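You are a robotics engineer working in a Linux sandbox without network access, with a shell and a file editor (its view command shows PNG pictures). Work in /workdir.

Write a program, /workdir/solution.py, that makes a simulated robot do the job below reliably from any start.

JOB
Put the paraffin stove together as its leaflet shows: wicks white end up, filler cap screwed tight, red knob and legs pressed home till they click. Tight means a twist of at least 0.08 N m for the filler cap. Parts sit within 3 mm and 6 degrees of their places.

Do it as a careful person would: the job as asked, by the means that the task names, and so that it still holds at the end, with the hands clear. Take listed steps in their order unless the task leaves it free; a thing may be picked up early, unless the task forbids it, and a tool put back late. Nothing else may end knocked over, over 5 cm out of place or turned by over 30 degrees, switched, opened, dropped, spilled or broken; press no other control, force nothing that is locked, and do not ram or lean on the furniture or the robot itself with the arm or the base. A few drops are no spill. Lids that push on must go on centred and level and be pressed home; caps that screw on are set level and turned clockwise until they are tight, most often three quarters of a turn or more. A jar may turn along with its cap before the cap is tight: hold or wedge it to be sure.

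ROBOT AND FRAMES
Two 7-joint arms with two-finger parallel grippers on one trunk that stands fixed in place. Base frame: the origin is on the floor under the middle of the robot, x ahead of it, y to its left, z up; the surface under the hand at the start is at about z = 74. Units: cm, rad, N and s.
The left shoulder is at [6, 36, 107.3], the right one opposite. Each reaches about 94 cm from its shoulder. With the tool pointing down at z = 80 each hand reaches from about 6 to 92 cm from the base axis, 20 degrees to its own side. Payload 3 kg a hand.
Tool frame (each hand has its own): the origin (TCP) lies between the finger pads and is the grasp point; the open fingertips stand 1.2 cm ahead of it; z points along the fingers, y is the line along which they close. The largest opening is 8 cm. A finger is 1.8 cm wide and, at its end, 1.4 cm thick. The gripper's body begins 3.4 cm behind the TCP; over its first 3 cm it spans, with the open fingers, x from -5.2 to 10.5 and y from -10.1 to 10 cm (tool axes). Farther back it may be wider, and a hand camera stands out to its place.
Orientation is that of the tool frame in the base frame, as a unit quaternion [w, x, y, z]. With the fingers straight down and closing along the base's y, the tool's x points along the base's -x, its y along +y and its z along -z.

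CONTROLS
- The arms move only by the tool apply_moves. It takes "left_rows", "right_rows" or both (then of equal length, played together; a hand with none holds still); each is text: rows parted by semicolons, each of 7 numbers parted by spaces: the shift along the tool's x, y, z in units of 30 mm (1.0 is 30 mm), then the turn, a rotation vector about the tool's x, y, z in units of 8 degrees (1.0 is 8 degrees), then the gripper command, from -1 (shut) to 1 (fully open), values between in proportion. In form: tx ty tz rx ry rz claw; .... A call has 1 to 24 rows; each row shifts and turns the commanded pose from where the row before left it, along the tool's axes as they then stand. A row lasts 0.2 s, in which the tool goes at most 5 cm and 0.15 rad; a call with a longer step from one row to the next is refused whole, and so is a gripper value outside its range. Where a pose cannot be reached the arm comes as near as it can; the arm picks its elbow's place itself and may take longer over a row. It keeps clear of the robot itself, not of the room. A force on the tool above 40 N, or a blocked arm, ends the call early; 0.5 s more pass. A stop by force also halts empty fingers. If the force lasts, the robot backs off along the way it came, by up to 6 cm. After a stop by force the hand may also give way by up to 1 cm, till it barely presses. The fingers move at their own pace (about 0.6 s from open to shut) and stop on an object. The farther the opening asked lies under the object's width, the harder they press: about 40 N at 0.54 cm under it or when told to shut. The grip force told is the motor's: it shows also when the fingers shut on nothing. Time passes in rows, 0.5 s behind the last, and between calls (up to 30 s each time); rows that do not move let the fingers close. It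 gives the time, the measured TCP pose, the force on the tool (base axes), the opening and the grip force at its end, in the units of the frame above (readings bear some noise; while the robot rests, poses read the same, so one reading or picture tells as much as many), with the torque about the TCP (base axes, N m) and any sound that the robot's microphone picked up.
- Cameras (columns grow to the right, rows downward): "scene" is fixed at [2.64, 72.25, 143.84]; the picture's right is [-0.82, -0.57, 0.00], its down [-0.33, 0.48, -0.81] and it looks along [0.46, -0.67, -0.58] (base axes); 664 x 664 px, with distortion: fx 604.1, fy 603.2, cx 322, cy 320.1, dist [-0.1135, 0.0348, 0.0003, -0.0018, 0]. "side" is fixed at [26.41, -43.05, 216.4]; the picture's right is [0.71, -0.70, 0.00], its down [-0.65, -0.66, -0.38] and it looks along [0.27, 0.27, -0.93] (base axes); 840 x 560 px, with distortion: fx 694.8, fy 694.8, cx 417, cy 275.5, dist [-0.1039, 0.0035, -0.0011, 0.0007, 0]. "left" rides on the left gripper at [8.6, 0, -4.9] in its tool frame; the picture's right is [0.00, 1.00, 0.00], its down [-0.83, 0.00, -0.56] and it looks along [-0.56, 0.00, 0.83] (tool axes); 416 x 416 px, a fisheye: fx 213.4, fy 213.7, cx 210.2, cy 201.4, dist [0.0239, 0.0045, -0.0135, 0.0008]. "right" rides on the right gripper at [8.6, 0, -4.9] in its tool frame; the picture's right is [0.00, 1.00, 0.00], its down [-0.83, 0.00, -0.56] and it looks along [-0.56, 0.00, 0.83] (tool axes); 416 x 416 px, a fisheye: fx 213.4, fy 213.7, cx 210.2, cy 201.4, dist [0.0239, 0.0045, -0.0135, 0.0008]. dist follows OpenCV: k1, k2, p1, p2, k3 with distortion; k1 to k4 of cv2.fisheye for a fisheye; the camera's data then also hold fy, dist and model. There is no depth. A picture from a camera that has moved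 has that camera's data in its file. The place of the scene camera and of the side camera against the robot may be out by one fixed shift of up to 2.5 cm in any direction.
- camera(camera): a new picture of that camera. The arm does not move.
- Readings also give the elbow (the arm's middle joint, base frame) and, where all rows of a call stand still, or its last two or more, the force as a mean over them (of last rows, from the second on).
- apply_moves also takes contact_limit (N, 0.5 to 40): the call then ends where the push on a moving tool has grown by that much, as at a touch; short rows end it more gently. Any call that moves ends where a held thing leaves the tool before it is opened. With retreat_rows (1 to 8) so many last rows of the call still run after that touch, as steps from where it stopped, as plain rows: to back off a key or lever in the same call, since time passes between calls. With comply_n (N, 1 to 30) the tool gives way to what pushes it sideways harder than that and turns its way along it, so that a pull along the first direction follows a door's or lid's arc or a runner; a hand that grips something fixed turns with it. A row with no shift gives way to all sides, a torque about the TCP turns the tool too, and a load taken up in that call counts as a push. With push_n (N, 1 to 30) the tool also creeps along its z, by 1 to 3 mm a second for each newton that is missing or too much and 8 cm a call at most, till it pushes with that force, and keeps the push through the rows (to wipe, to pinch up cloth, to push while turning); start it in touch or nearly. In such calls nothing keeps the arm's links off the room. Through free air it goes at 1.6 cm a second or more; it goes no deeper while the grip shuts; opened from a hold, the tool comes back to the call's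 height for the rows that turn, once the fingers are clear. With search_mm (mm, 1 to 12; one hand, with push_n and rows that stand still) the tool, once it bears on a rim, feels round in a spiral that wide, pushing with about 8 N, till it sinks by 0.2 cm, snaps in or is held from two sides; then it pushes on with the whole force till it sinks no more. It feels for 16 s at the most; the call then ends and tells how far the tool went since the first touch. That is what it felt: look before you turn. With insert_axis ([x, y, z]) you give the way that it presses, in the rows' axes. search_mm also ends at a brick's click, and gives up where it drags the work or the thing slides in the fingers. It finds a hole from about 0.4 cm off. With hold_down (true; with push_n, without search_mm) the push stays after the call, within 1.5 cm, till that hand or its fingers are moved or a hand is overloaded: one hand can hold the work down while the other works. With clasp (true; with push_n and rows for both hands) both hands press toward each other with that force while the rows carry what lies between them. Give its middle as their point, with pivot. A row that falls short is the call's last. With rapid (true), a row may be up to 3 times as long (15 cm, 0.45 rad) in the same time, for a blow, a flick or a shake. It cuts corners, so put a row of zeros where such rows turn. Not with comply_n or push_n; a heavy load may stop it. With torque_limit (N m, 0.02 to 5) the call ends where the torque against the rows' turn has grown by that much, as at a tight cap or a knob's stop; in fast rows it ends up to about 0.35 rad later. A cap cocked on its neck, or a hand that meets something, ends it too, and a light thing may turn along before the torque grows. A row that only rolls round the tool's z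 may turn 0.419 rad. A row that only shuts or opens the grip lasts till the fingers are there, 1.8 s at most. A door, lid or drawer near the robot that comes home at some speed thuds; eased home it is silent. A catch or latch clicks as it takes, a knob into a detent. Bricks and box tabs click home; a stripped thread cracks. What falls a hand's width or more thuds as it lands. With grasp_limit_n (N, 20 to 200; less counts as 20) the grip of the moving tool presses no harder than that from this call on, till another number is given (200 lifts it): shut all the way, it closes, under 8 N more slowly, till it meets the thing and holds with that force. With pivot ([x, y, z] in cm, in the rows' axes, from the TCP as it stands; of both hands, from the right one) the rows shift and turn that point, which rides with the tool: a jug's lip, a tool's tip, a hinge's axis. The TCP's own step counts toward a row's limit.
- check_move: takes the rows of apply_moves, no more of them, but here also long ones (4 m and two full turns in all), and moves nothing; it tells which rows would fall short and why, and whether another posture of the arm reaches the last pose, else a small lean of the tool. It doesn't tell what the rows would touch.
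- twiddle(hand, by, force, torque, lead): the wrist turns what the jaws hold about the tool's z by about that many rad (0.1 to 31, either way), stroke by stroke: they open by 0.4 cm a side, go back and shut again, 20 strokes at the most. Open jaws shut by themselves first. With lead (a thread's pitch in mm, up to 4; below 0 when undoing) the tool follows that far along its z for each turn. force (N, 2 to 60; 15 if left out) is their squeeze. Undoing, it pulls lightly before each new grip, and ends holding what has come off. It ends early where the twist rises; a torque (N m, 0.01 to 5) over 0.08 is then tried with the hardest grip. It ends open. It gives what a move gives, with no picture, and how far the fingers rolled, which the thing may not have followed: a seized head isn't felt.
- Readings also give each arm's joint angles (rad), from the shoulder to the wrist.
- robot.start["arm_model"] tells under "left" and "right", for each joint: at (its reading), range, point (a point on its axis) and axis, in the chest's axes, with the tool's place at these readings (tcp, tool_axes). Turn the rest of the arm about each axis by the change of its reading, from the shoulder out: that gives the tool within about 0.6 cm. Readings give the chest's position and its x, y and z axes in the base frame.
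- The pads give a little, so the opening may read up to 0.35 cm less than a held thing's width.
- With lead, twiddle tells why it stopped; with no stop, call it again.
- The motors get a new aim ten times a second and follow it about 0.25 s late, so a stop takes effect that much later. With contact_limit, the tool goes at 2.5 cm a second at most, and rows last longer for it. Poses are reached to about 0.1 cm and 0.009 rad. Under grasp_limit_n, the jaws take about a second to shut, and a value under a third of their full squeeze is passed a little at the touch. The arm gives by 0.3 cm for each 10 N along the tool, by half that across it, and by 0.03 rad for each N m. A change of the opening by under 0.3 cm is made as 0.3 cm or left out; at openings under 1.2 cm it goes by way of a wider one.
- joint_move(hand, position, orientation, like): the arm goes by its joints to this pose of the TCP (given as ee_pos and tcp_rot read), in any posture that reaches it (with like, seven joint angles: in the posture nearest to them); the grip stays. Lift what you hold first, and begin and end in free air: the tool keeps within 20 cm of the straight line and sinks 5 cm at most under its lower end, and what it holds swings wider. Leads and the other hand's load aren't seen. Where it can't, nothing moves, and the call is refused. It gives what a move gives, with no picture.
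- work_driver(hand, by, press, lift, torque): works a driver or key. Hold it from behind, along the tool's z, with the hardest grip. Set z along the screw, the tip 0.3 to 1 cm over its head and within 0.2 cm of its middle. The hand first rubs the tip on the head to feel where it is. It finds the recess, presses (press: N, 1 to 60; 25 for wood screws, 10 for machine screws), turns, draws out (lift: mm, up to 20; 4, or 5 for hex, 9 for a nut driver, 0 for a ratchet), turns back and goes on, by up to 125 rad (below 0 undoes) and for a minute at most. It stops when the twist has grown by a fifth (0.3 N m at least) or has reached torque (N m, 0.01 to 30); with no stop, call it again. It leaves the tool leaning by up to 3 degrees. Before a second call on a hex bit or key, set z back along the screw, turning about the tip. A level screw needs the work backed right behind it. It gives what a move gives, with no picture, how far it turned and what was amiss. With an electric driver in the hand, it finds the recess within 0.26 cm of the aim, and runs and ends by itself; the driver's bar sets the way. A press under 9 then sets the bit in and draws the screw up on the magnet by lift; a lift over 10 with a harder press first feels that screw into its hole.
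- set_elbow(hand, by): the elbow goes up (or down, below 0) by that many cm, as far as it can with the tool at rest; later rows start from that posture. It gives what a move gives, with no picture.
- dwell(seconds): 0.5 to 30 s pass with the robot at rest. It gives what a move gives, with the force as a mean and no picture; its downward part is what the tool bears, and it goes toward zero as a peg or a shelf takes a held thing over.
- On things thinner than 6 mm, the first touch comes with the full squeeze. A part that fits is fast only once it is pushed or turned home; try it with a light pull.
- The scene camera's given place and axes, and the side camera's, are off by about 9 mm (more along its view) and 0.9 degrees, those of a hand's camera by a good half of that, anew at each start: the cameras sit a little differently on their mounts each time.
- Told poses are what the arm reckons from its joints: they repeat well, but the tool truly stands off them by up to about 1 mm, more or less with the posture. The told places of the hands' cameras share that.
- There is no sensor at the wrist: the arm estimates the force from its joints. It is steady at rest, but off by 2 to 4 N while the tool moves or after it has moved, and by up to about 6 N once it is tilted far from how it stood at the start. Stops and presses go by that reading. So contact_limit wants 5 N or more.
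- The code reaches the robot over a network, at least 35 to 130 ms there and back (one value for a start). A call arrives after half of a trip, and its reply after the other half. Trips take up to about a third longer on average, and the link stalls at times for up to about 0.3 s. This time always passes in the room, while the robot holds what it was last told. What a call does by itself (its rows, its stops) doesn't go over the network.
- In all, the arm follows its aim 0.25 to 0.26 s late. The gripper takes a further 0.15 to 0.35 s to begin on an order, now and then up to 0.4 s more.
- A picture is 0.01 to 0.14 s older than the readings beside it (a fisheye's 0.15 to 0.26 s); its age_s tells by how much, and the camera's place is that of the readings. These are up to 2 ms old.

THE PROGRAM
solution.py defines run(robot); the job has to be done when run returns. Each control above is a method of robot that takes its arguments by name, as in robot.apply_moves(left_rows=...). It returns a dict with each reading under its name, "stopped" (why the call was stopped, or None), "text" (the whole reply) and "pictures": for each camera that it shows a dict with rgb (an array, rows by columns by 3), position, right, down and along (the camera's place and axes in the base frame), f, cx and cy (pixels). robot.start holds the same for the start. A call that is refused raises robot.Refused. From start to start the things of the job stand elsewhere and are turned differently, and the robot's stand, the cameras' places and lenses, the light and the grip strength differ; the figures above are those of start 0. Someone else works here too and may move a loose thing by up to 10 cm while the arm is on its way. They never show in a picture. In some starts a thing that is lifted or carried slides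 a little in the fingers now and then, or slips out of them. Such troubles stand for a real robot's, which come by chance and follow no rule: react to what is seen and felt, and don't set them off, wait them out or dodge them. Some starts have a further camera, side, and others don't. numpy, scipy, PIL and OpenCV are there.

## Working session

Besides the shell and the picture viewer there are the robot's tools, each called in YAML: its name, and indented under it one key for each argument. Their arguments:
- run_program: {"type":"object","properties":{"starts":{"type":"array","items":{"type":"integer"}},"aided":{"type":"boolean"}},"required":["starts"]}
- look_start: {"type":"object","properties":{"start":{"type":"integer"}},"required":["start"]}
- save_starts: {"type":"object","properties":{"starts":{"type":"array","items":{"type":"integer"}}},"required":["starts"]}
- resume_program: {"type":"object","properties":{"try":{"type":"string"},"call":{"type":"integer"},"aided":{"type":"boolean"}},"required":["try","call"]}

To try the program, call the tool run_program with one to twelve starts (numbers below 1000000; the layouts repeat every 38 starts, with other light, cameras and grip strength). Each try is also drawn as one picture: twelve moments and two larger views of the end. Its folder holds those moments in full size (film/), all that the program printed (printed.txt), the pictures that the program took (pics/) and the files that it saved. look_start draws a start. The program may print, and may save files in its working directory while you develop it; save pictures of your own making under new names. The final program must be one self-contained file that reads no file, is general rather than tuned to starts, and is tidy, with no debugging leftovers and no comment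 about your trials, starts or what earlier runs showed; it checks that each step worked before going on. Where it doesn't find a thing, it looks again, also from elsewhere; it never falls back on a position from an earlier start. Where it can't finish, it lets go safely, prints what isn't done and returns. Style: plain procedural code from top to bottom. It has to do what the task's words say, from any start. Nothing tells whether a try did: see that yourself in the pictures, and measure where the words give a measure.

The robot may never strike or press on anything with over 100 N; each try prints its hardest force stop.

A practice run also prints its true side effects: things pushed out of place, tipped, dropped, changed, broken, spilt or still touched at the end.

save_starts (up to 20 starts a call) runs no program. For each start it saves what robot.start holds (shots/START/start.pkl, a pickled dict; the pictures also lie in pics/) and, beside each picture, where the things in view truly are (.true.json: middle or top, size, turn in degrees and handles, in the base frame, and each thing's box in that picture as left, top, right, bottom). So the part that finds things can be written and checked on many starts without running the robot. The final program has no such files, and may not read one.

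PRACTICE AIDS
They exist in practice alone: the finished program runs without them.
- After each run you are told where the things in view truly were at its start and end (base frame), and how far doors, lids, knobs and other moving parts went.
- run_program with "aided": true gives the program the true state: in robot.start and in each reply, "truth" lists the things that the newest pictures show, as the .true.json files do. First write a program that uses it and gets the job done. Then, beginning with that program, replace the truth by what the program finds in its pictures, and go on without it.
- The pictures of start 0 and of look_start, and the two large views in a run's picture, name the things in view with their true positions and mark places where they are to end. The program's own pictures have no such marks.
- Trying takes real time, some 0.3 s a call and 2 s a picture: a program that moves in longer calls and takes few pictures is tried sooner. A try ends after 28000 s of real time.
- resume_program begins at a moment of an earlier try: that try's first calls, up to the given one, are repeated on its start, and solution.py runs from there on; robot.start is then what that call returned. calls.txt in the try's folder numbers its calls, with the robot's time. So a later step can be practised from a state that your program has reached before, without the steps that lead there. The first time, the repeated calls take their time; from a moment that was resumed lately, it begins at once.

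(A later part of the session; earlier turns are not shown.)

run_program:
  starts: [2026,2037,2052,2054,2056,2058,2061,2063,2064,2066,2071,2078]

```text
start 2026: the program ran to its end; ended at 1228 s after 592 calls; force stops 0; side effects: none; picture: runs/060_start2026/film.png
truly, at the start (base frame, cm): stove tank middle [51.3, 5.2, 79.1], turned -88.0 degrees; wick middle [42.9, -12.6, 77.5], turned -88.0 degrees; wick middle [43.0, -16.6, 77.5], turned -88.0 degrees; wick middle [43.1, -20.6, 77.5], turned -88.0 degrees; wick middle [43.3, -24.6, 77.5], turned -88.0 degrees; wick middle [47.9, -12.5, 77.5], turned -88.0 degrees; wick middle [48.0, -16.5, 77.5], turned -88.0 degrees; wick middle [48.1, -20.5, 77.5], turned -88.0 degrees; heat shield middle [66.0, -37.7, 79.8], turned 40.0 degrees; wick middle [48.3, -24.5, 77.5], turned -88.0 degrees; inner flame sleeve middle [48.3, -43.5, 76.8], turned 3.0 degrees; outer flame sleeve middle [72.5, 7.9, 79.1], turned 15.0 degrees; pan support middle [55.5, 45.9, 76.6], turned 3.0 degrees; stove leg middle [41.7, 38.4, 81.5], turned -88.0 degrees; stove leg middle [41.9, 32.9, 81.5], turned -88.0 degrees; filler cap middle [39.7, 27.7, 76.1], turned -88.0 degrees
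truly, at the end (base frame, cm): stove tank middle [51.3, 5.2, 79.1], turned -89.0 degrees; wick middle [49.7, 8.7, 83.9], turned 11.0 degrees; wick middle [47.7, 6.6, 83.9], turned -58.0 degrees; wick middle [47.8, 3.6, 83.9], turned -58.0 degrees; wick middle [49.9, 1.5, 83.9], turned -25.0 degrees; wick middle [52.7, 8.9, 83.9], turned -69.0 degrees; wick middle [54.9, 6.8, 83.9], turned -67.0 degrees; wick middle [54.9, 3.8, 83.9], turned -63.0 degrees; heat shield middle [51.3, 5.1, 86.3], turned 79.0 degrees; wick middle [52.9, 1.6, 83.9], turned -79.0 degrees; inner flame sleeve middle [51.4, 5.3, 85.9], turned 32.0 degrees; outer flame sleeve middle [51.4, 5.2, 85.7], turned 3.0 degrees; pan support middle [51.3, 5.2, 92.9], turned -89.0 degrees; stove leg middle [42.1, 5.0, 86.7], turned -43.0 degrees; stove leg middle [55.7, 13.3, 86.7], turned -141.0 degrees; filler cap middle [45.0, -2.8, 81.4], turned -116.0 degrees
The stove is put together.

start 2037: the program ran to its end; ended at 1346 s after 614 calls; force stops 0; side effects: none; picture: runs/060_start2037/film.png
truly, at the start (base frame, cm): stove tank middle [67.7, -1.8, 79.1], turned 84.0 degrees; wick middle [55.7, -22.3, 77.5], turned -87.0 degrees; wick middle [55.9, -26.3, 77.5], turned -87.0 degrees; wick middle [56.2, -30.3, 77.5], turned -87.0 degrees; wick middle [56.4, -34.3, 77.5], turned -87.0 degrees; wick middle [60.7, -22.0, 77.5], turned -87.0 degrees; wick middle [60.9, -26.0, 77.5], turned -87.0 degrees; wick middle [61.1, -30.0, 77.5], turned -87.0 degrees; heat shield middle [78.9, -45.4, 80.0], turned -175.0 degrees; wick middle [61.4, -34.0, 77.5], turned -87.0 degrees; inner flame sleeve middle [63.6, -53.8, 76.8], turned -174.0 degrees; outer flame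 sleeve middle [71.5, -27.1, 79.3], turned 18.0 degrees; pan support middle [71.9, 34.9, 76.6], turned -150.0 degrees; stove leg middle [53.2, 28.6, 81.5], turned -87.0 degrees; stove leg middle [53.5, 23.2, 81.5], turned -87.0 degrees; filler cap middle [70.7, 16.9, 76.1], turned -40.0 degrees
truly, at the end (base frame, cm): stove tank middle [67.8, -1.7, 79.1], turned 84.0 degrees; wick middle [66.7, 2.0, 83.9], turned -96.0 degrees; wick middle [64.3, 0.1, 83.9], turned -61.0 degrees; wick middle [64.1, -2.9, 83.9], turned -69.0 degrees; wick middle [65.9, -5.2, 83.9], turned -1.0 degrees; wick middle [69.6, 1.7, 83.9], turned 16.0 degrees; wick middle [71.5, -0.6, 83.9], turned -57.0 degrees; wick middle [71.2, -3.6, 83.9], turned -60.0 degrees; heat shield middle [67.7, -1.8, 86.3], turned -148.0 degrees; wick middle [68.9, -5.5, 83.9], turned -56.0 degrees; inner flame sleeve middle [67.8, -1.8, 85.9], turned 33.0 degrees; outer flame sleeve middle [67.8, -1.7, 85.7], turned 25.0 degrees; pan support middle [67.8, -1.7, 92.9], turned -156.0 degrees; stove leg middle [76.9, -2.7, 86.7], turned -13.0 degrees; stove leg middle [64.0, 6.7, 86.7], turned -103.0 degrees; filler cap middle [75.1, 5.4, 81.3], turned -85.0 degrees
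The stove is put together.

start 2052: the program ran to its end; ended at 1399 s after 648 calls; force stops 0; side effects: none; picture: runs/060_start2052/film.png
truly, at the start (base frame, cm): stove tank middle [68.9, 7.3, 79.1], turned -3.0 degrees; wick middle [46.1, -14.4, 77.5], turned -93.0 degrees; wick middle [45.9, -18.4, 77.5], turned -93.0 degrees; wick middle [45.7, -22.4, 77.5], turned -93.0 degrees; wick middle [45.5, -26.4, 77.5], turned -93.0 degrees; wick middle [51.1, -14.6, 77.5], turned -93.0 degrees; wick middle [50.9, -18.6, 77.5], turned -93.0 degrees; wick middle [50.7, -22.6, 77.5], turned -93.0 degrees; heat shield middle [60.5, -33.1, 80.0], turned -178.0 degrees; wick middle [50.5, -26.6, 77.5], turned -93.0 degrees; inner flame sleeve middle [79.2, -31.7, 76.8], turned -96.0 degrees; outer flame sleeve middle [68.5, -16.5, 79.3], turned -93.0 degrees; pan support middle [69.6, 34.3, 76.6], turned -21.0 degrees; stove leg middle [48.9, 36.5, 81.5], turned -93.0 degrees; stove leg middle [48.7, 31.0, 81.5], turned -93.0 degrees; filler cap middle [43.4, 36.3, 75.6], turned 132.0 degrees
truly, at the end (base frame, cm): stove tank middle [69.0, 7.4, 79.1], turned -2.0 degrees; wick middle [67.7, 11.0, 83.9], turned -39.0 degrees; wick middle [65.4, 9.0, 83.9], turned -82.0 degrees; wick middle [65.3, 6.0, 83.9], turned -82.0 degrees; wick middle [70.6, 10.9, 83.9], turned -63.0 degrees; wick middle [72.6, 8.8, 83.9], turned -74.0 degrees; wick middle [72.5, 5.7, 83.9], turned -78.0 degrees; heat shield middle [69.0, 7.3, 86.3], turned -150.0 degrees; inner flame sleeve middle [69.0, 7.4, 85.9], turned 123.0 degrees; outer flame sleeve middle [69.0, 7.4, 85.7], turned -82.0 degrees; pan support middle [69.0, 7.4, 92.9], turned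 -2.0 degrees; stove leg middle [61.2, 12.3, 86.7], turned -80.0 degrees; stove leg middle [77.1, 11.6, 86.7], turned -178.0 degrees; filler cap middle [76.5, 0.5, 81.4], turned -111.0 degrees; stove leg middle [68.6, -1.8, 86.7], turned -139.0 degrees; red knob middle [60.9, 1.2, 81.8], turned 82.0 degrees
The stove is put together.

start 2054: the program ran to its end; ended at 1638 s after 779 calls; force stops 0; side effects: none; picture: runs/060_start2054/film.png
truly, at the start (base frame, cm): stove tank middle [60.4, 6.3, 79.1], turned -90.0 degrees; wick middle [51.5, -11.3, 77.5], turned -90.0 degrees; wick middle [51.6, -15.3, 77.5], turned -90.0 degrees; wick middle [51.6, -19.3, 77.5], turned -90.0 degrees; wick middle [51.6, -23.3, 77.5], turned -90.0 degrees; wick middle [56.5, -11.3, 77.5], turned -90.0 degrees; wick middle [56.6, -15.3, 77.5], turned -90.0 degrees; wick middle [56.6, -19.3, 77.5], turned -90.0 degrees; heat shield middle [75.7, -33.7, 79.8], turned -55.0 degrees; wick middle [56.6, -23.3, 77.5], turned -90.0 degrees; inner flame sleeve middle [53.2, -41.9, 76.8], turned -174.0 degrees; outer flame sleeve middle [80.4, -3.1, 79.3], turned -9.0 degrees; pan support middle [66.0, 46.0, 76.6], turned -80.0 degrees; stove leg middle [51.7, 39.7, 81.5], turned -90.0 degrees; stove leg middle [51.7, 34.2, 81.5], turned -90.0 degrees; filler cap middle [53.9, 25.4, 76.1], turned -70.0 degrees
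truly, at the end (base frame, cm): stove tank middle [60.4, 9.9, 79.1], turned -96.0 degrees; wick middle [56.7, 8.8, 83.9], turned -80.0 degrees; wick middle [58.5, 6.5, 83.9], turned -76.0 degrees; wick middle [61.5, 6.2, 83.9], turned -34.0 degrees; wick middle [63.9, 8.1, 83.9], turned -67.0 degrees; wick middle [57.0, 11.8, 83.9], turned -73.0 degrees; wick middle [59.3, 13.7, 83.9], turned -76.0 degrees; wick middle [62.2, 13.4, 83.9], turned -18.0 degrees; heat shield middle [60.4, 9.9, 86.3], turned -21.0 degrees; wick middle [64.1, 11.1, 83.9], turned -70.0 degrees; inner flame sleeve middle [60.4, 9.9, 85.9], turned -175.0 degrees; outer flame sleeve middle [60.4, 9.9, 85.7], turned -36.0 degrees; pan support middle [60.4, 9.9, 92.9], turned 144.0 degrees; stove leg middle [65.8, 17.4, 86.7], turned -152.0 degrees; stove leg middle [51.2, 10.8, 86.7], turned -53.0 degrees; filler cap middle [53.1, 2.8, 81.4], turned -119.0 degrees
Trying again: the filler cap does not sit in its place
Trying again: stopped in row 6 (left hand): the held thing left the tool; the commanded pose is now the measured one
The stove is put together.

start 2056: the program ran to its end; ended at 1288 s after 616 calls; force stops 0; side effects: none; picture: runs/060_start2056/film.png
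truly, at the start (base frame, cm): stove tank middle [59.1, -3.7, 79.1], turned -91.0 degrees; wick middle [49.9, -21.1, 77.5], turned -91.0 degrees; wick middle [49.8, -25.1, 77.5], turned -91.0 degrees; wick middle [49.8, -29.1, 77.5], turned -91.0 degrees; wick middle [49.7, -33.1, 77.5], turned -91.0 degrees; wick middle [54.9, -21.2, 77.5], turned -91.0 degrees; wick middle [54.8, -25.2, 77.5], turned -91.0 degrees; wick middle [54.8, -29.2, 77.5], turned -91.0 degrees; heat shield middle [77.0, -44.0, 79.6], turned -166.0 degrees; wick middle [54.7, -33.2, 77.5], turned -91.0 degrees; inner flame sleeve middle [50.8, -45.2, 79.5], turned -85.0 degrees; outer flame sleeve middle [72.4, -22.4, 79.3], turned -91.0 degrees; pan support middle [65.4, 22.6, 76.6], turned 84.0 degrees; stove leg middle [51.1, 29.9, 81.5], turned -91.0 degrees; stove leg middle [51.1, 24.4, 81.5], turned -91.0 degrees; filler cap middle [47.2, 13.3, 76.1], turned -103.0 degrees
truly, at the end (base frame, cm): stove tank middle [59.2, -3.7, 79.1], turned -91.0 degrees; wick middle [57.8, -0.1, 83.9], turned -114.0 degrees; wick middle [55.6, -2.2, 83.9], turned -66.0 degrees; wick middle [55.5, -5.2, 83.9], turned -68.0 degrees; wick middle [57.6, -7.3, 83.9], turned -3.0 degrees; wick middle [60.7, -0.1, 83.9], turned -74.0 degrees; wick middle [62.8, -2.3, 83.9], turned -61.0 degrees; wick middle [62.7, -5.3, 83.9], turned -62.0 degrees; heat shield middle [59.2, -3.7, 86.3], turned -136.0 degrees; wick middle [60.6, -7.3, 83.9], turned -56.0 degrees; inner flame sleeve middle [59.2, -3.8, 85.9], turned -41.0 degrees; outer flame sleeve middle [59.2, -3.8, 85.7], turned -78.0 degrees; pan support middle [59.2, -3.7, 92.9], turned 29.0 degrees; stove leg middle [50.0, -3.6, 86.7], turned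 -53.0 degrees; stove leg middle [63.9, 4.2, 86.7], turned -141.0 degrees; filler cap middle [52.5, -11.4, 81.4], turned -170.0 degrees
The stove is put together.

start 2058: the program ran to its end; ended at 1239 s after 594 calls; force stops 0; side effects: none; picture: runs/060_start2058/film.png
truly, at the start (base frame, cm): stove tank middle [51.5, 4.4, 79.1], turned -92.0 degrees; wick middle [42.0, -12.8, 77.5], turned -92.0 degrees; wick middle [41.8, -16.8, 77.5], turned -92.0 degrees; wick middle [41.7, -20.8, 77.5], turned -92.0 degrees; wick middle [41.6, -24.8, 77.5], turned -92.0 degrees; wick middle [47.0, -13.0, 77.5], turned -92.0 degrees; wick middle [46.8, -17.0, 77.5], turned -92.0 degrees; wick middle [46.7, -21.0, 77.5], turned -92.0 degrees; heat shield middle [68.3, -32.4, 79.9], turned 5.0 degrees; wick middle [46.6, -25.0, 77.5], turned -92.0 degrees; inner flame sleeve middle [44.3, -45.2, 76.8], turned -176.0 degrees; outer flame sleeve middle [70.7, -7.2, 79.3], turned 87.0 degrees; pan support middle [63.1, 33.8, 76.6], turned -138.0 degrees; stove leg middle [44.1, 38.2, 81.5], turned -92.0 degrees; stove leg middle [43.9, 32.7, 81.5], turned -92.0 degrees; filler cap middle [41.6, 28.6, 76.1], turned -72.0 degrees
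truly, at the end (base frame, cm): stove tank middle [51.5, 4.4, 79.1], turned -92.0 degrees; wick middle [50.2, 8.0, 83.9], turned 17.0 degrees; wick middle [48.0, 6.0, 83.9], turned -102.0 degrees; wick middle [47.9, 3.0, 83.9], turned -61.0 degrees; wick middle [50.0, 0.8, 83.9], turned -26.0 degrees; wick middle [53.1, 7.9, 83.9], turned -79.0 degrees; wick middle [55.2, 5.7, 83.9], turned -71.0 degrees; wick middle [55.1, 2.7, 83.9], turned -72.0 degrees; heat shield middle [51.5, 4.3, 86.3], turned 35.0 degrees; inner flame sleeve middle [51.6, 4.3, 85.9], turned -91.0 degrees; outer flame sleeve middle [51.6, 4.3, 85.7], turned 91.0 degrees; pan support middle [51.5, 4.4, 92.9], turned 148.0 degrees; stove leg middle [42.3, 4.7, 86.7], turned -52.0 degrees; stove leg middle [56.4, 12.2, 86.7], turned -147.0 degrees; filler cap middle [44.7, -3.2, 81.4], turned 152.0 degrees; stove leg middle [55.9, -3.7, 86.7], turned -129.0 degrees
The stove is put together.

start 2061: the program ran to its end; ended at 1183 s after 578 calls; force stops 0; side effects: none; picture: runs/060_start2061/film.png
truly, at the start (base frame, cm): stove tank middle [67.5, 12.5, 79.1], turned -92.0 degrees; wick middle [57.9, -4.7, 77.5], turned -92.0 degrees; wick middle [57.8, -8.7, 77.5], turned -92.0 degrees; wick middle [57.6, -12.7, 77.5], turned -92.0 degrees; wick middle [57.5, -16.7, 77.5], turned -92.0 degrees; wick middle [62.9, -4.9, 77.5], turned -92.0 degrees; wick middle [62.8, -8.9, 77.5], turned -92.0 degrees; wick middle [62.6, -12.9, 77.5], turned -92.0 degrees; heat shield middle [82.5, -22.9, 80.0], turned 68.0 degrees; wick middle [62.5, -16.9, 77.5], turned -92.0 degrees; inner flame sleeve middle [64.4, -37.2, 76.8], turned -6.0 degrees; outer flame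 sleeve middle [80.4, -6.5, 79.3], turned -92.0 degrees; pan support middle [85.5, 40.8, 76.6], turned -30.0 degrees; stove leg middle [60.2, 46.3, 81.5], turned -92.0 degrees; stove leg middle [60.0, 40.8, 81.5], turned -92.0 degrees; filler cap middle [58.1, 29.4, 76.1], turned -107.0 degrees
truly, at the end (base frame, cm): stove tank middle [67.5, 12.5, 79.1], turned -92.0 degrees; wick middle [66.2, 16.1, 83.9], turned 15.0 degrees; wick middle [64.0, 14.1, 83.9], turned -105.0 degrees; wick middle [63.9, 11.1, 83.9], turned -78.0 degrees; wick middle [65.9, 8.9, 83.9], turned -20.0 degrees; wick middle [69.2, 16.0, 83.9], turned -72.0 degrees; wick middle [71.2, 13.8, 83.9], turned -89.0 degrees; wick middle [71.1, 10.8, 83.9], turned -76.0 degrees; heat shield middle [67.5, 12.4, 86.3], turned 91.0 degrees; wick middle [68.9, 8.8, 83.9], turned -82.0 degrees; inner flame sleeve middle [67.6, 12.5, 85.9], turned -23.0 degrees; outer flame sleeve middle [67.6, 12.5, 85.7], turned -89.0 degrees; pan support middle [67.5, 12.5, 92.9], turned -92.0 degrees; stove leg middle [58.3, 12.8, 86.7], turned -47.0 degrees; stove leg middle [72.4, 20.3, 86.7], turned -147.0 degrees; filler cap middle [60.7, 4.9, 81.4], turned -163.0 degrees
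The stove is put together.

start 2063: the program ran to its end; ended at 1274 s after 596 calls; force stops 0; side effects: none; picture: runs/060_start2063/film.png
truly, at the start (base frame, cm): stove tank middle [54.5, 9.8, 79.1], turned -91.0 degrees; wick middle [45.1, -7.5, 77.5], turned -91.0 degrees; wick middle [45.0, -11.5, 77.5], turned -91.0 degrees; wick middle [44.9, -15.5, 77.5], turned -91.0 degrees; wick middle [44.9, -19.5, 77.5], turned -91.0 degrees; wick middle [50.1, -7.6, 77.5], turned -91.0 degrees; wick middle [50.0, -11.6, 77.5], turned -91.0 degrees; wick middle [49.9, -15.6, 77.5], turned -91.0 degrees; heat shield middle [56.7, -32.3, 80.0], turned -91.0 degrees; wick middle [49.9, -19.6, 77.5], turned -91.0 degrees; inner flame sleeve middle [40.8, -39.4, 76.8], turned 177.0 degrees; outer flame sleeve middle [64.0, -12.8, 79.3], turned 160.0 degrees; pan support middle [72.0, 41.3, 76.6], turned 76.0 degrees; stove leg middle [46.7, 43.5, 81.5], turned -91.0 degrees; stove leg middle [46.6, 38.0, 81.5], turned -91.0 degrees; filler cap middle [44.0, 32.2, 76.1], turned -71.0 degrees
truly, at the end (base frame, cm): stove tank middle [54.5, 9.8, 79.1], turned -91.0 degrees; wick middle [53.1, 13.4, 83.9], turned -30.0 degrees; wick middle [50.9, 11.3, 83.9], turned -102.0 degrees; wick middle [50.9, 8.4, 83.9], turned -77.0 degrees; wick middle [52.9, 6.2, 83.9], turned -31.0 degrees; wick middle [56.1, 13.4, 83.9], turned -115.0 degrees; wick middle [58.1, 11.2, 83.9], turned -45.0 degrees; wick middle [58.0, 8.2, 83.9], turned -61.0 degrees; heat shield middle [54.5, 9.8, 86.3], turned -48.0 degrees; wick middle [55.9, 6.1, 83.9], turned -81.0 degrees; inner flame sleeve middle [54.6, 9.8, 85.9], turned 178.0 degrees; outer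 flame sleeve middle [54.5, 9.8, 85.7], turned 170.0 degrees; pan support middle [54.5, 9.8, 92.9], turned 29.0 degrees; stove leg middle [45.3, 10.0, 86.7], turned -52.0 degrees; stove leg middle [59.3, 17.6, 86.7], turned -148.0 degrees; filler cap middle [47.8, 2.1, 81.4], turned -113.0 degrees
The stove is put together.

start 2064: the program ran to its end; ended at 1286 s after 596 calls; force stops 0; side effects: none; picture: runs/060_start2064/film.png
truly, at the start (base frame, cm): stove tank middle [51.3, 5.1, 79.1], turned -88.0 degrees; wick middle [42.9, -12.6, 77.5], turned -88.0 degrees; wick middle [43.0, -16.6, 77.5], turned -88.0 degrees; wick middle [43.1, -20.6, 77.5], turned -88.0 degrees; wick middle [43.3, -24.6, 77.5], turned -88.0 degrees; wick middle [47.9, -12.5, 77.5], turned -88.0 degrees; wick middle [48.0, -16.5, 77.5], turned -88.0 degrees; wick middle [48.1, -20.5, 77.5], turned -88.0 degrees; heat shield middle [65.9, -37.8, 79.8], turned 40.0 degrees; wick middle [48.2, -24.5, 77.5], turned -88.0 degrees; inner flame sleeve middle [48.3, -43.6, 76.8], turned 3.0 degrees; outer flame sleeve middle [72.5, 7.8, 79.1], turned 15.0 degrees; pan support middle [55.5, 45.9, 76.6], turned 3.0 degrees; stove leg middle [41.7, 38.3, 81.5], turned -88.0 degrees; stove leg middle [41.9, 32.9, 81.5], turned -88.0 degrees; filler cap middle [39.7, 27.7, 76.1], turned -88.0 degrees
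truly, at the end (base frame, cm): stove tank middle [51.3, 5.2, 79.1], turned -88.0 degrees; wick middle [49.7, 8.7, 83.9], turned 11.0 degrees; wick middle [47.6, 6.5, 83.9], turned -56.0 degrees; wick middle [47.7, 3.6, 83.9], turned -70.0 degrees; wick middle [49.9, 1.5, 83.9], turned -21.0 degrees; wick middle [52.7, 8.8, 83.9], turned -66.0 degrees; wick middle [54.8, 6.7, 83.9], turned -64.0 degrees; wick middle [54.9, 3.8, 83.9], turned -65.0 degrees; heat shield middle [51.3, 5.2, 86.3], turned 77.0 degrees; wick middle [52.9, 1.6, 83.9], turned -71.0 degrees; inner flame sleeve middle [51.3, 5.1, 85.9], turned 31.0 degrees; outer flame sleeve middle [51.3, 5.2, 85.7], turned 5.0 degrees; pan support middle [51.2, 5.1, 93.0], turned -88.0 degrees; stove leg middle [42.1, 4.9, 86.7], turned -41.0 degrees; stove leg middle [55.6, 13.3, 86.7], turned -151.0 degrees; filler cap middle [44.9, -2.8, 81.4], turned -110.0 degrees
The stove is put together.

start 2066: the program ran to its end; ended at 1488 s after 696 calls; force stops 0; side effects: none; picture: runs/060_start2066/film.png
truly, at the start (base frame, cm): stove tank middle [61.0, 3.2, 79.1], turned -90.0 degrees; wick middle [52.2, -14.4, 77.5], turned -90.0 degrees; wick middle [52.2, -18.4, 77.5], turned -90.0 degrees; wick middle [52.2, -22.4, 77.5], turned -90.0 degrees; wick middle [52.3, -26.4, 77.5], turned -90.0 degrees; wick middle [57.2, -14.4, 77.5], turned -90.0 degrees; wick middle [57.2, -18.4, 77.5], turned -90.0 degrees; wick middle [57.2, -22.4, 77.5], turned -90.0 degrees; heat shield middle [77.4, -32.5, 80.0], turned -114.0 degrees; wick middle [57.3, -26.4, 77.5], turned -90.0 degrees; inner flame sleeve middle [58.7, -36.5, 79.5], turned -172.0 degrees; outer flame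 sleeve middle [74.7, -15.2, 79.3], turned -90.0 degrees; pan support middle [68.8, 29.4, 76.6], turned -13.0 degrees; stove leg middle [52.3, 36.6, 81.5], turned -90.0 degrees; stove leg middle [52.3, 31.1, 81.5], turned -90.0 degrees; filler cap middle [62.5, 47.7, 75.5], turned -1.0 degrees
truly, at the end (base frame, cm): stove tank middle [61.1, 3.1, 79.1], turned -89.0 degrees; wick middle [59.6, 6.7, 83.9], turned -119.0 degrees; wick middle [57.5, 4.6, 83.9], turned -74.0 degrees; wick middle [57.5, 1.6, 83.9], turned -65.0 degrees; wick middle [59.7, -0.5, 83.9], turned -15.0 degrees; wick middle [62.6, 6.7, 83.9], turned -81.0 degrees; wick middle [64.7, 4.6, 83.9], turned -68.0 degrees; wick middle [64.7, 1.6, 83.9], turned -67.0 degrees; heat shield middle [61.1, 3.1, 86.3], turned -96.0 degrees; wick middle [62.7, -0.5, 83.9], turned -70.0 degrees; inner flame sleeve middle [61.2, 3.1, 85.9], turned -136.0 degrees; outer flame sleeve middle [61.2, 3.1, 85.7], turned -83.0 degrees; pan support middle [61.1, 3.1, 92.9], turned -89.0 degrees; stove leg middle [51.9, 3.0, 86.7], turned -44.0 degrees; stove leg middle [65.6, 11.1, 86.7], turned -150.0 degrees; filler cap middle [54.6, -4.8, 81.4], turned 73.0 degrees
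Trying again: stopped in row 3 (right hand): the held thing left the tool; the commanded pose is now the measured one
The stove is put together.

start 2071: the program ran to its end; ended at 1401 s after 672 calls; force stops 0; side effects: none; picture: runs/060_start2071/film.png
truly, at the start (base frame, cm): stove tank middle [52.6, 1.8, 79.1], turned -91.0 degrees; wick middle [43.4, -15.5, 77.5], turned -91.0 degrees; wick middle [43.3, -19.5, 77.5], turned -91.0 degrees; wick middle [43.3, -23.5, 77.5], turned -91.0 degrees; wick middle [43.3, -27.5, 77.5], turned -91.0 degrees; wick middle [48.4, -15.6, 77.5], turned -91.0 degrees; wick middle [48.3, -19.6, 77.5], turned -91.0 degrees; wick middle [48.3, -23.6, 77.5], turned -91.0 degrees; heat shield middle [65.0, -35.8, 80.0], turned 74.0 degrees; wick middle [48.3, -27.6, 77.5], turned -91.0 degrees; inner flame sleeve middle [47.9, -48.1, 76.8], turned 178.0 degrees; outer flame sleeve middle [65.9, -16.8, 79.3], turned -91.0 degrees; pan support middle [65.0, 32.1, 76.6], turned 30.0 degrees; stove leg middle [44.5, 35.4, 81.5], turned -91.0 degrees; stove leg middle [44.4, 29.9, 81.5], turned -91.0 degrees; filler cap middle [45.3, 46.5, 74.9], turned 180.0 degrees
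truly, at the end (base frame, cm): stove tank middle [52.5, 1.8, 79.1], turned -91.0 degrees; wick middle [51.1, 5.4, 83.9], turned 9.0 degrees; wick middle [48.9, 3.4, 83.9], turned -57.0 degrees; wick middle [48.9, 0.4, 83.9], turned -66.0 degrees; wick middle [51.0, -1.7, 83.9], turned -30.0 degrees; wick middle [54.0, 5.4, 83.9], turned -69.0 degrees; wick middle [56.2, 3.3, 83.9], turned -68.0 degrees; wick middle [56.0, 0.2, 83.9], turned -68.0 degrees; heat shield middle [52.5, 1.8, 86.3], turned 103.0 degrees; wick middle [53.9, -1.8, 83.9], turned -48.0 degrees; inner flame sleeve middle [52.5, 1.8, 85.9], turned -111.0 degrees; outer flame sleeve middle [52.6, 1.8, 85.7], turned -70.0 degrees; pan support middle [52.5, 1.9, 93.0], turned 29.0 degrees; stove leg middle [43.3, 2.0, 86.7], turned -43.0 degrees; stove leg middle [57.3, 9.7, 86.7], turned -143.0 degrees; filler cap middle [45.8, -5.9, 81.3], turned -54.0 degrees
Trying again: the red knob is not where it was
The stove is put together.

start 2078: the program ran to its end; ended at 1498 s after 688 calls; force stops 0; side effects: none; picture: runs/060_start2078/film.png
truly, at the start (base frame, cm): stove tank middle [54.5, 7.3, 79.1], turned -90.0 degrees; wick middle [45.6, -10.3, 77.5], turned -90.0 degrees; wick middle [45.6, -14.3, 77.5], turned -90.0 degrees; wick middle [45.7, -18.3, 77.5], turned -90.0 degrees; wick middle [45.7, -22.3, 77.5], turned -90.0 degrees; wick middle [50.6, -10.3, 77.5], turned -90.0 degrees; wick middle [50.6, -14.3, 77.5], turned -90.0 degrees; wick middle [50.7, -18.3, 77.5], turned -90.0 degrees; heat shield middle [71.4, -34.0, 79.6], turned -166.0 degrees; wick middle [50.7, -22.3, 77.5], turned -90.0 degrees; inner flame sleeve middle [47.9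, -41.6, 76.8], turned 5.0 degrees; outer flame sleeve middle [76.0, -16.0, 79.1], turned -104.0 degrees; pan support middle [61.5, 42.0, 76.6], turned 89.0 degrees; stove leg middle [45.7, 40.7, 81.5], turned -90.0 degrees; stove leg middle [45.8, 35.2, 81.5], turned -90.0 degrees; filler cap middle [54.5, 24.4, 76.1], turned -12.0 degrees
truly, at the end (base frame, cm): stove tank middle [54.5, 7.2, 79.1], turned -90.0 degrees; wick middle [52.9, 10.8, 83.9], turned 17.0 degrees; wick middle [50.8, 8.7, 83.9], turned -100.0 degrees; wick middle [50.9, 5.7, 83.9], turned -68.0 degrees; wick middle [53.0, 3.6, 83.9], turned -25.0 degrees; wick middle [55.9, 10.9, 83.9], turned -72.0 degrees; wick middle [58.1, 8.8, 83.9], turned -70.0 degrees; wick middle [58.1, 5.8, 83.9], turned -80.0 degrees; heat shield middle [54.5, 7.3, 86.3], turned -138.0 degrees; wick middle [56.0, 3.6, 83.9], turned -77.0 degrees; inner flame sleeve middle [54.5, 7.2, 85.9], turned 21.0 degrees; outer flame sleeve middle [54.5, 7.2, 85.7], turned -84.0 degrees; pan support middle [54.5, 7.2, 92.9], turned 30.0 degrees; stove leg middle [45.3, 7.2, 86.7], turned -41.0 degrees; stove leg middle [59.0, 15.2, 86.7], turned -148.0 degrees; filler cap middle [48.0, -0.6, 81.3], turned -30.0 degrees
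Trying again: the filler cap is not where it was
The stove is put together.
```

```bash
cd /workdir; ls runs/060_start2054 runs/060_start2054/film; ls runs/060_start2054/pics | tail -5; cat knobs.py | head -40
```

```text
runs/060_start2054:
calls.txt
film
film.png
pics
printed.txt
solution.py

runs/060_start2054/film:
00_0s.png
01_39s.png
02_111s.png
03_161s.png
04_262s.png
05_368s.png
06_583s.png
07_800s.png
08_984s.png
09_1151s.png
10_1418s.png
11_1638s.png
827_left.png
834_left.json
834_left.png
836_left.json
836_left.png
from dev import *
ims=[]
for s in range(38):
    d=pickle.load(open(f'shots/{s}/start.pkl','rb')); state['reading']=d
    sh=make_shot('left',d['pictures']['left']); sh['raw']=d['pictures']['left']['rgb']; sh['name']=str(s)
    T=truth(s); tank=[t for t in T if t['name']=='stove tank'][0]['centre']; leg=sorted([t['centre'] for t in T if t['name']=='stove leg'],key=lambda c:c[1])
    pts=grid((tank[0]-5,tank[1]+25),(28,28),0.3)+UP*76.5
    m,seen=from_above(sh,sh['maps']['red'],pts); m=spread(m*seen,annulus(0,1.2,0.3)); p=pts[peak(m)]
    if m.max()<0.6:
        sc=cv2.resize(d['pictures']['scene']['rgb'][:,:,::-1].copy(),(180,180),interpolation=cv2.INTER_AREA); cv2.putText(sc,str(s),(4,14),0,.5,(0,255,255)); ims.append(sc); continue
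    im=draw(sh,sc=3,at=p,half=30); cv2.putText(im,'%.0f %.0f | %.1f %.1f'%(p[0],p[1],p[0]-leg[0][0],p[1]-leg[0][1]),(2,175),0,0.4,(0,0,0)); ims.append(im)
show(ims,8)
```

View /workdir/runs/060_start2054/film.png

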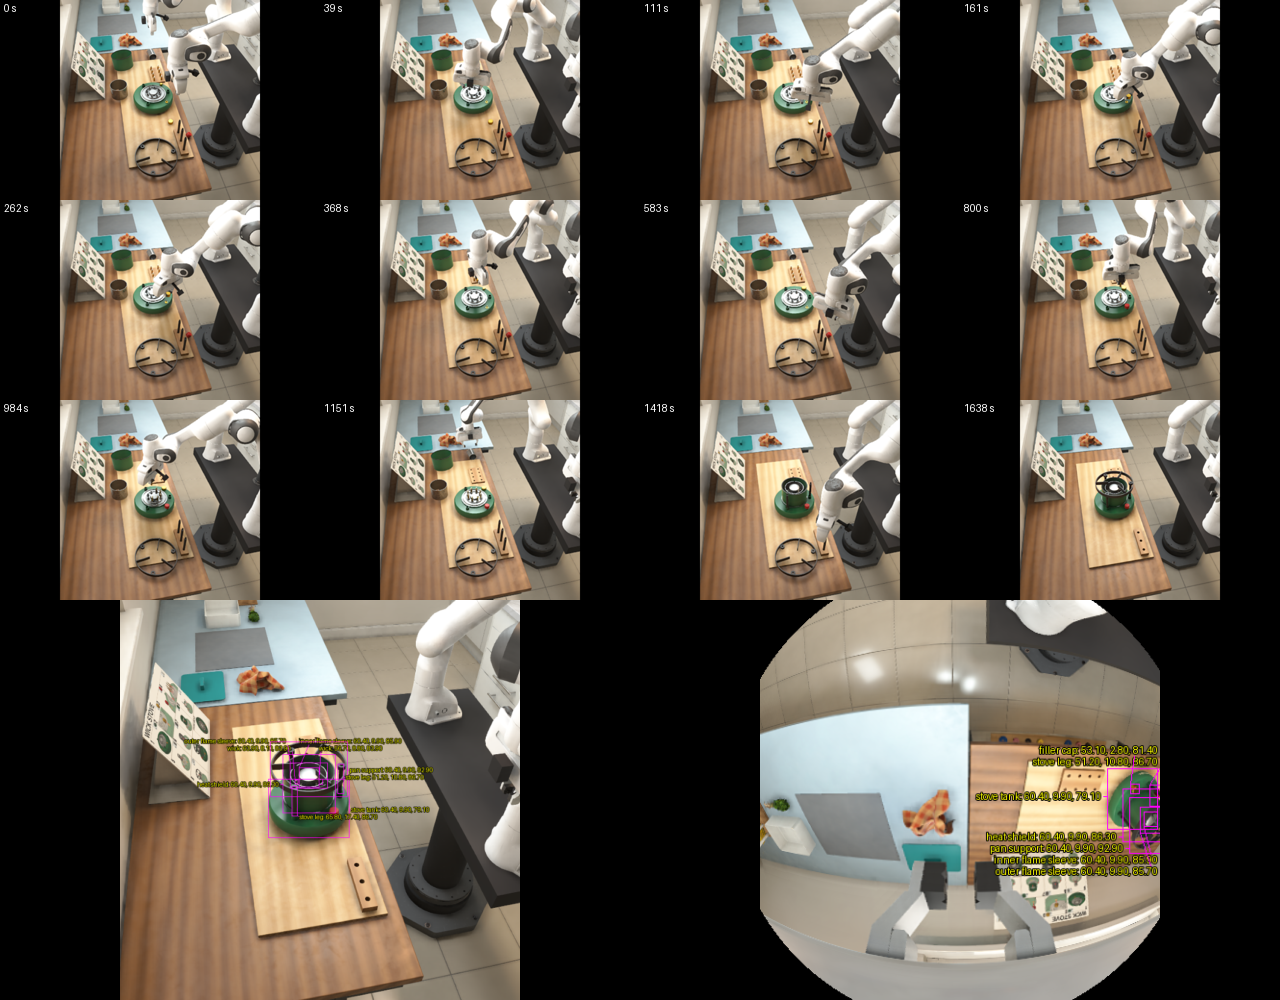

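```bash
cd /workdir; cat runs/060_start2054/printed.txt | head; sed -n 1,140p runs/060_start2054/calls.txt | cut -c1-170 | awk 'NR>45'
```

```text
Trying again: the filler cap does not sit in its place
Trying again: stopped in row 6 (left hand): the held thing left the tool; the commanded pose is now the measured one
The stove is put together.
46 85.8 s camera
47 89.4 s apply_moves
48 89.5 s camera
49 92.6 s apply_moves
50 92.7 s camera
51 111.5 s apply_moves
52 113.8 s apply_moves
53 115.2 s apply_moves
54 115.3 s camera
55 119.4 s apply_moves
56 122.0 s apply_moves
57 122.1 s camera
58 126.1 s apply_moves
59 127.5 s apply_moves
60 127.5 s camera
61 129.7 s check_move
62 131.5 s apply_moves
63 135.1 s apply_moves
64 139.9 s apply_moves
65 140.0 s camera
66 141.2 s apply_moves
67 143.4 s apply_moves
68 144.7 s apply_moves
69 146.5 s apply_moves
70 148.5 s apply_moves
71 152.7 s apply_moves
72 152.7 s camera
73 155.5 s apply_moves
74 158.0 s apply_moves
75 158.0 s camera
76 159.3 s apply_moves
77 161.1 s apply_moves
78 162.7 s apply_moves
79 164.2 s apply_moves
80 165.9 s apply_moves
81 182.7 s apply_moves
82 184.9 s apply_moves
83 187.9 s apply_moves
84 189.3 s apply_moves
85 189.3 s camera
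86 192.1 s apply_moves
87 195.2 s apply_moves
88 195.2 s camera
89 196.5 s apply_moves
90 198.5 s apply_moves
91 200.1 s apply_moves
92 201.5 s apply_moves
93 203.2 s apply_moves
94 220.0 s apply_moves
95 222.2 s apply_moves
96 225.2 s apply_moves
97 226.6 s apply_moves
98 226.7 s camera
99 229.4 s apply_moves
100 232.5 s apply_moves
101 232.6 s camera
102 233.9 s apply_moves
103 235.8 s apply_moves
104 237.4 s apply_moves
105 238.9 s apply_moves
106 240.6 s apply_moves
107 248.2 s apply_moves
108 250.4 s apply_moves
109 253.6 s apply_moves
110 255.0 s apply_moves
111 255.1 s camera
112 257.9 s apply_moves
113 261.1 s apply_moves
114 261.1 s camera
115 262.4 s apply_moves
116 264.4 s apply_moves
117 265.9 s apply_moves
118 268.1 s apply_moves
119 269.9 s apply_moves
120 272.0 s apply_moves
121 274.4 s apply_moves
122 274.5 s camera
123 278.1 s apply_moves
124 279.6 s apply_moves
125 279.7 s camera
126 283.0 s apply_moves
127 284.5 s apply_moves
128 284.6 s camera
129 288.9 s apply_moves
130 290.4 s apply_moves
131 290.6 s camera
132 293.1 s apply_moves
133 296.7 s apply_moves
134 298.3 s apply_moves
135 298.3 s camera
136 298.4 s camera
137 302.0 s apply_moves
138 303.5 s apply_moves
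139 303.6 s camera
140 306.9 s apply_moves
```

```bash
cd /workdir; sed -n 1,290p src/j_work.py
```

```text
# ---------------------------------------------------------------- taking a part
# state['held'] is the name of the part in the hand and its pose in the tool's frame, or None.

def is_holding(hand):
    width = state['width']
    return state['jaws'][hand] == 0 and -min(0.35, 0.6 * width) < read(hand, 'opening') - width < 0.18


def grasp(hand, name, turned=DOWN):
    state['width'] = width_in(name, turned)
    jaws(hand, 0.0)
    note('grip', read(hand, 'opening'))
    if state['reading']['stopped'] or not is_holding(hand):
        raise Trouble('the fingers did not close on the %s' % name)


def check_hold(hand):
    if not is_holding(hand):
        raise Trouble('the %s has slipped out of the fingers' % state['held'][0])


def last_look(hand, name, source, over):
    """Makes sure that the part is still there and corrects its place across the line of sight."""
    middle, solids = middle_of(name, source), room(source)
    poses = [over] + [view_pose(over[0], easy_yaw(hand, middle) + yaw, 0.0, 2.0) for yaw in (0, -0.8, 0.8, -1.6, 1.6, -2.4, 2.4)]
    free = [pose for pose in poses if distances(np.linspace(placed(pose, LENS), middle, 40)[:-3], solids).min() > 0.4]
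    if free and free[0] is not over:
        shot = view(hand, free[0])
    else:
        go(hand, over)
        shot = look(hand)
    seen, quality = fit([shot], outline_at(name, source), source, [1.0, 1.0, 0.01, 1e-3, 1e-3, 1e-3],
                        (8, 6, 4, 3, 2, 2), screens_but(name))
    note('pick', name, seen[0], 'shift', seen[0] - source[0], round(quality, 2))
    if quality < 0.8 * PARTS[name]['sure'] or norm(seen[0] - source[0]) > 0.9:
        raise Trouble('the %s is not where it was' % name)
    across = unit(np.cross(UP, middle - shot['eye']))
    return source[0] + across * ((seen[0] - source[0]) @ across), source[1]


def take(hand, name, source, pose):
    inside = compose(inverse(pose), source)
    use(hand)
    jaws(hand, open_gap(name, inside[1].T))
    seen = last_look(hand, name, source, hover_over(name, source, pose))
    pose = compose(seen, inverse(inside))
    state['tried'].append(pose)
    if norm(tool(hand)[0] - hover_over(name, seen, pose)[0]) > 1.0:
        go(hand, hover_over(name, seen, pose))
    move(hand, hover_over(name, seen, pose))
    for height in (1.0, 0.0):
        lower(hand, raised(pose, height), 0.5, 12)
    grasp(hand, name, inside[1].T)
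    state['loose'][name] = [other for other in state['loose'][name] if other is not source]
    state['held'], state['taken from'] = (name, inside), seen


def in_hand(shot):
    """A picture with its camera's place, and what can hide the held part, given in the tool's frame."""
    p, R = inverse(shot['tool'])
    screens = [(p + R @ foot, R @ axis, *size) for foot, axis, *size in screens_but(None)]
    return {**shot, 'eye': p + R @ shot['eye'], 'axes': R @ shot['axes'], 'screens': screens}


def past_held(shot):
    """A picture with the held part masked out."""
    clear = shot['clear'].copy()
    if state['held'] and state['held'][0] != 'pan support':
        name, inside = state['held']
        pixels = project(shot, placed(compose(shot['tool'], inside), hull_of(name)))
        cv2.fillConvexPoly(clear, cv2.convexHull(pixels.astype(np.int32)), 0)
    return {**shot, 'clear': cv2.erode(clear, np.ones((5, 5), np.uint8))}


def refit_held(hand, shots, knocked=False):
    """Corrects the held part's pose in the hand: it may have slid along its axis and, if it lay or was knocked, have turned."""
    name, inside = state['held']
    check_hold(hand)
    slack = [0.3, 0.05, 0.3, 0.08, 0.08, 0.08] if 'wall' in PARTS[name] else [0.1, 0.02, 0.1, 0.003, 0.03, 0.003]
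    if name == 'leg' and not knocked and not has_fallen(name, state['taken from']):
        slack[4] = 0.002
    guesses = [(inside[0] - slide * inside[1][:, 2], inside[1]) for slide in (0.0, -0.5, 0.5, 1.0, 1.5, 2.0)]
    tips = UP * (name in RACKED and tilt_of(state['taken from']) > 1.0)
    for sag in (-0.24, -0.16, -0.08, 0.08, 0.16, 0.24) if tips.any() else ():
        guesses.append(compose((tips, turn([0.0, sag, 0.0])), (inside[0] - tips, inside[1])))
    shots = [in_hand(shot) for shot in shots]
    fits = [fit(shots, outline_of(name, True), guess, slack, (8, 6, 4, 3, 2, 2), about=(tips, EYE)) for guess in guesses]
    pose, quality = max(fits, key=lambda result: result[1] + 0.12 * (result is fits[0]))
    note('held', compose(pose, inverse(inside))[0], turn_of(compose(pose, inverse(inside))[1]), round(quality, 2))
    if quality > 0.7 * PARTS[name]['sure']:
        state['held'] = name, pose


def let_go(hand):
    """Opens the fingers a little and lifts them off."""
    if state['jaws'][hand] == 0:
        jaws(hand, read(hand, 'opening') + 1.0)
    state['held'] = None
    move(hand, raised(tool(hand), 5.0), step=0.8)


def press(hand, force, rows, **options):
    """Pushes straight down with the given force."""
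    stopped = play(hand, still(rows), push_n=force, insert_axis=list(-tool(hand)[1][2]), **options)['stopped']
    if stopped and 'search_mm' not in options:
        raise Trouble(stopped)


def ease(hand, force):
    """Takes back what the arm has given under a push."""
    play(hand, rows_through(hand, [raised(tool(hand), 0.028 * force)], 0.3) + still(1))


def put_down(hand, pose, resting):
    """Sets the held part down off the stove, where it is expected to come to rest."""
    name = state['held'][0]
    go(hand, raised(pose, 3.0))
    check_hold(hand)
    touch(hand, raised(pose, 1.0), 0.5, 8)
    touch(hand, raised(pose, -0.5), 0.2, 5)
    if any(norm(resting[0] - hole) < 1.0 for _, hole in state['racks']) and height_over(hand, pose) > 0.7:
        press(hand, 8, 4, search_mm=5)
        if height_over(hand, pose) > PARTS[name]['rack'][2] - 0.3:
            raise Trouble('the %s does not go back into its rack' % name)
    note('down', tool(hand)[0] - pose[0])
    let_go(hand)
    state['loose'][name].append(resting)


def draw_clear(name, source):
    """Presses the shut fingers on a part that cannot be gripped where it is and draws it to where it can."""
    hand, pose, way, target = plan_slide(name, source)
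    note('NOTE slide', hand, pose[0], way, 'lean %.2f' % angle(-UP, pose[1][:, 2]))
    state['tried'].append(pose)
    jaws(hand, 0.0)
    go(hand, raised(pose, 3.0))
    if touch(hand, raised(pose, 0.8), 0.5, 10) or not touch(hand, raised(pose, -0.8), 0.2, 5):
        raise Trouble('the fingers did not come down on the %s' % name)
    note('NOTE on it', tool(hand)[0] - pose[0], read(hand, 'ft_force'))
    rows = rows_through(hand, [(tool(hand)[0] + way, pose[1])], 0.3)
    play(hand, still(3) + rows + still(2), push_n=8, insert_axis=list(-pose[1][2]))
    note('NOTE slid', tool(hand)[0] - pose[0], read(hand, 'ft_force'), brief())
    move(hand, raised(tool(hand), 4.0), step=0.3)
    jaws(hand, 8.0)
    state['loose'][name] = [target if other is source else other for other in state['loose'][name]]


# ---------------------------------------------------------------- putting a part on the stove

def refit_tank(shots):
    """Corrects the tank's pose as these pictures show it; tells whether they show it near where it was."""
    p, R = state['tank']
    pose, quality = fit([past_held(shot) for shot in shots], tank_outline, (at_height(p, BOARD), spun(bearing(R[:, 0]))),
                        [0.5, 0.5, 0.05, 1e-4, 1e-4, 0.02], (8, 6, 4, 3, 2, 2), screens_but(None)[1:])
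    note('tank', pose[0], 'shift', pose[0] - p, round(bearing(pose[1][:, 0]) - bearing(R[:, 0]), 4), round(quality, 2))
    if quality > 0.4:
        state['tank'] = pose
    return quality > 0.4


def find_tank_again(hand):
    for round_ in range(3):
        middle = tank_middle([past_held(shot) for shot in round_tank(hand, state['tank'][0], 22.0, round_)])[0]
        if fit_tank([past_held(shot) for shot in round_tank(hand, middle, 13.0, round_)]):
            return
    raise Trouble('the tank was not found again')


def overview_pose(hand, item, over):
    """A second place from which the camera sees the seat past the held part."""
    name = item[0]
    yaw, easy = yaw_and_lean(hand, over)[0], easy_yaw(hand, over[0])
    if name == 'leg' and angle(-UP, over[1][:, 2]) > 0.6:
        return raised(over, 8.0)
    if name == 'leg':
        yaws = [easy + wrap(bearing(state['tank'][0] - seat_of(item)) + by - easy) for by in (-0.6, 0.0, 0.6)]
        yaw = max(yaws, key=lambda other: min(abs(other - yaw), 0.8) - 9.0 * (abs(other - easy) > 2.5))
        return at_height(seat_of(item), over[0][2]), upright(yaw)
    ahead = 7.0 + PARTS[name]['radius'] * ('wall' in PARTS[name])
    return view_pose(at_height(state['tank'][0], over[0][2]), yaw, ahead, 4.0)


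def aim(item, R):
    """The tool's pose, turned about as R is, that sets the held part upright on its seat."""
    foot, axes = state['held'][1]
    R = swing(R @ axes[:, 2], UP) @ R
    if item[0] == 'pan support':
        R = spun(wrap(3 * (bearing(home_of(item)[1][:, 0]) - bearing(R @ axes[:, 0]))) / 3) @ R
    return seat_of(item) - R @ foot, R


def line_up(hand, item, put, knocked):
    """Brings the held part over its seat, by what the camera shows of both; returns the tool's pose for the seat."""
    hover = PARTS[item[0]]['hover']
    for _ in range(3):
        shots = [view(hand, overview_pose(hand, item, raised(put, hover)))]
        if has_fallen(item[0], state['taken from']):
            refit_held(hand, shots)
            put = aim(item, put[1])
        go(hand, raised(put, hover))
        shots.append(look(hand))
        refit_held(hand, shots, knocked)
        if refit_tank(shots):
            put = aim(item, put[1])
            move(hand, raised(put, hover))
            return put
        find_tank_again(hand)
        put = way_home(hand, item)
    raise Trouble('the tank cannot be made out')


def insert(hand, item, put, aside):
    """Lowers the held part into its guide, feeling round for it if need be; tells whether it has gone in.

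    A leg may hang lower in the fingers than it seems to, and then only its click tells.
    """
    part, is_leg = PARTS[item[0]], item[0] == 'leg'
    depth = part['entry'] - part['seat']
    put = put[0] + aside * unit(at_height(put[1][:, 0], 0.0)), put[1]
    if not touch(hand, raised(put, depth + 1.2), 0.5, 8) and not touch(hand, raised(put, depth + 0.5), 0.3, 8):
        spy('over', item[0], hand)
        touch(hand, raised(put, -0.4), 0.2, 5)
    note('touch', tool(hand)[0] - put[0])
    if height_over(hand, put) > depth + (2.8 if is_leg else 0.6):
        return False
    for force, options in [(9, {}), (9, {'search_mm': 4})] + [(22, {})] * is_leg:
        if height_over(hand, put) > part['caught'] and 'snap' not in state['heard']:
            press(hand, force, 6, **options)
            note('search', options, tool(hand)[0] - put[0], brief())
    return height_over(hand, put) <= part['caught'] or 'snap' in state['heard']


def click_home(hand, item):
    """Presses until the part clicks; where no click is heard, a light pull tells whether it is fast."""
    for force in (16, 22, 28):
        if 'snap' not in state['heard']:
            press(hand, force, 6)
            note('press', force, tool(hand)[0], state['heard'].split())
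    press(hand, 14, 3)
    ease(hand, 14)
    if 'snap' not in state['heard']:
        pressed = tool(hand)
        if not touch(hand, raised(pressed, 0.6), 0.1, 7):
            raise Trouble('the %s did not click' % item[0])
        move(hand, pressed, step=0.2)
    state['fast'].add(item)


def collar_rise(shots, foot):
    """How far the upper end of a wick's brass lies above where it would with the wick at this foot; FAR for no wick."""
    heights, profile = np.arange(2.0, 6.0, 0.1), 0.0
    for shot in shots:
        front = foot + 0.4 * unit(at_height(camera(shot)[0] - foot, 0.0))
        profile = profile + sample(tint(shot, 'brass'), project(shot, front + np.outer(heights, UP))) / len(shots)
    fall = profile[:-4] - profile[4:]
    return heights[2 + np.argmax(fall)] - 3.55 if fall.max() > 0.22 else FAR


def over_seat(item, yaw):
    return view_pose(seat_of(item) + UP * PARTS[item[0]]['height'], yaw, 1.0, 6.0)


def inspect(hand, item, height):
    """Looks at a seat from several sides. A part that is home counts as done; of one that is only near, the pose is returned."""
    name, part = item[0], PARTS[item[0]]
    yaw, easy = yaw_and_lean(hand, tool(hand))[0], easy_yaw(hand, tool(hand)[0])
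    shots = [look(hand)]
    state['done'].add(item)
    for by in (1.3, 2.4, 0.6):
        shots.append(view(hand, over_seat(item, yaw - math.copysign(by, yaw - easy))))
        refit_tank(shots)
        home = raised(home_of(item), height - part['seat'])
        rises = [min(collar_rise(shots, home[0]), 1.5)] if name == 'wick' else [0.0, 0.7, 1.4]
        fits = [fit_part(shots, name, raised(home, z), [0.2, 0.2, 0.3, 0.03, 0.03, 0.03]) for z in rises]
        pose, quality = max(fits, key=lambda result: result[1] - 0.1 * norm(result[0][0] - home[0]))
        off = middle_of(name, pose) - middle_of(name, home)
        note('home', off, round(tilt_of(pose), 3), round(quality, 2), round(rises[0], 2))
        spy('end', name, hand)
        if name in CLICKING:
            sits = item in state['fast']
        elif name == 'wick':
            sits = abs(rises[0]) < 0.3
        else:
            sits = quality > 0.42 and np.abs(off).max() < 0.4 and tilt_of(pose) < 0.08
        if sits:
            return None
    state['done'].remove(item)
    if part['places'] == [MIDDLE]:
        fits += [fit_part(shots, name, raised(home, z), FREE, (16, 12, 8, 6, 4, 3, 2, 2)) for z in (0.5, 1.5)]
    pose, quality = max(fits, key=lambda result: result[1] - 0.1 * norm(result[0][0] - home[0]))
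```

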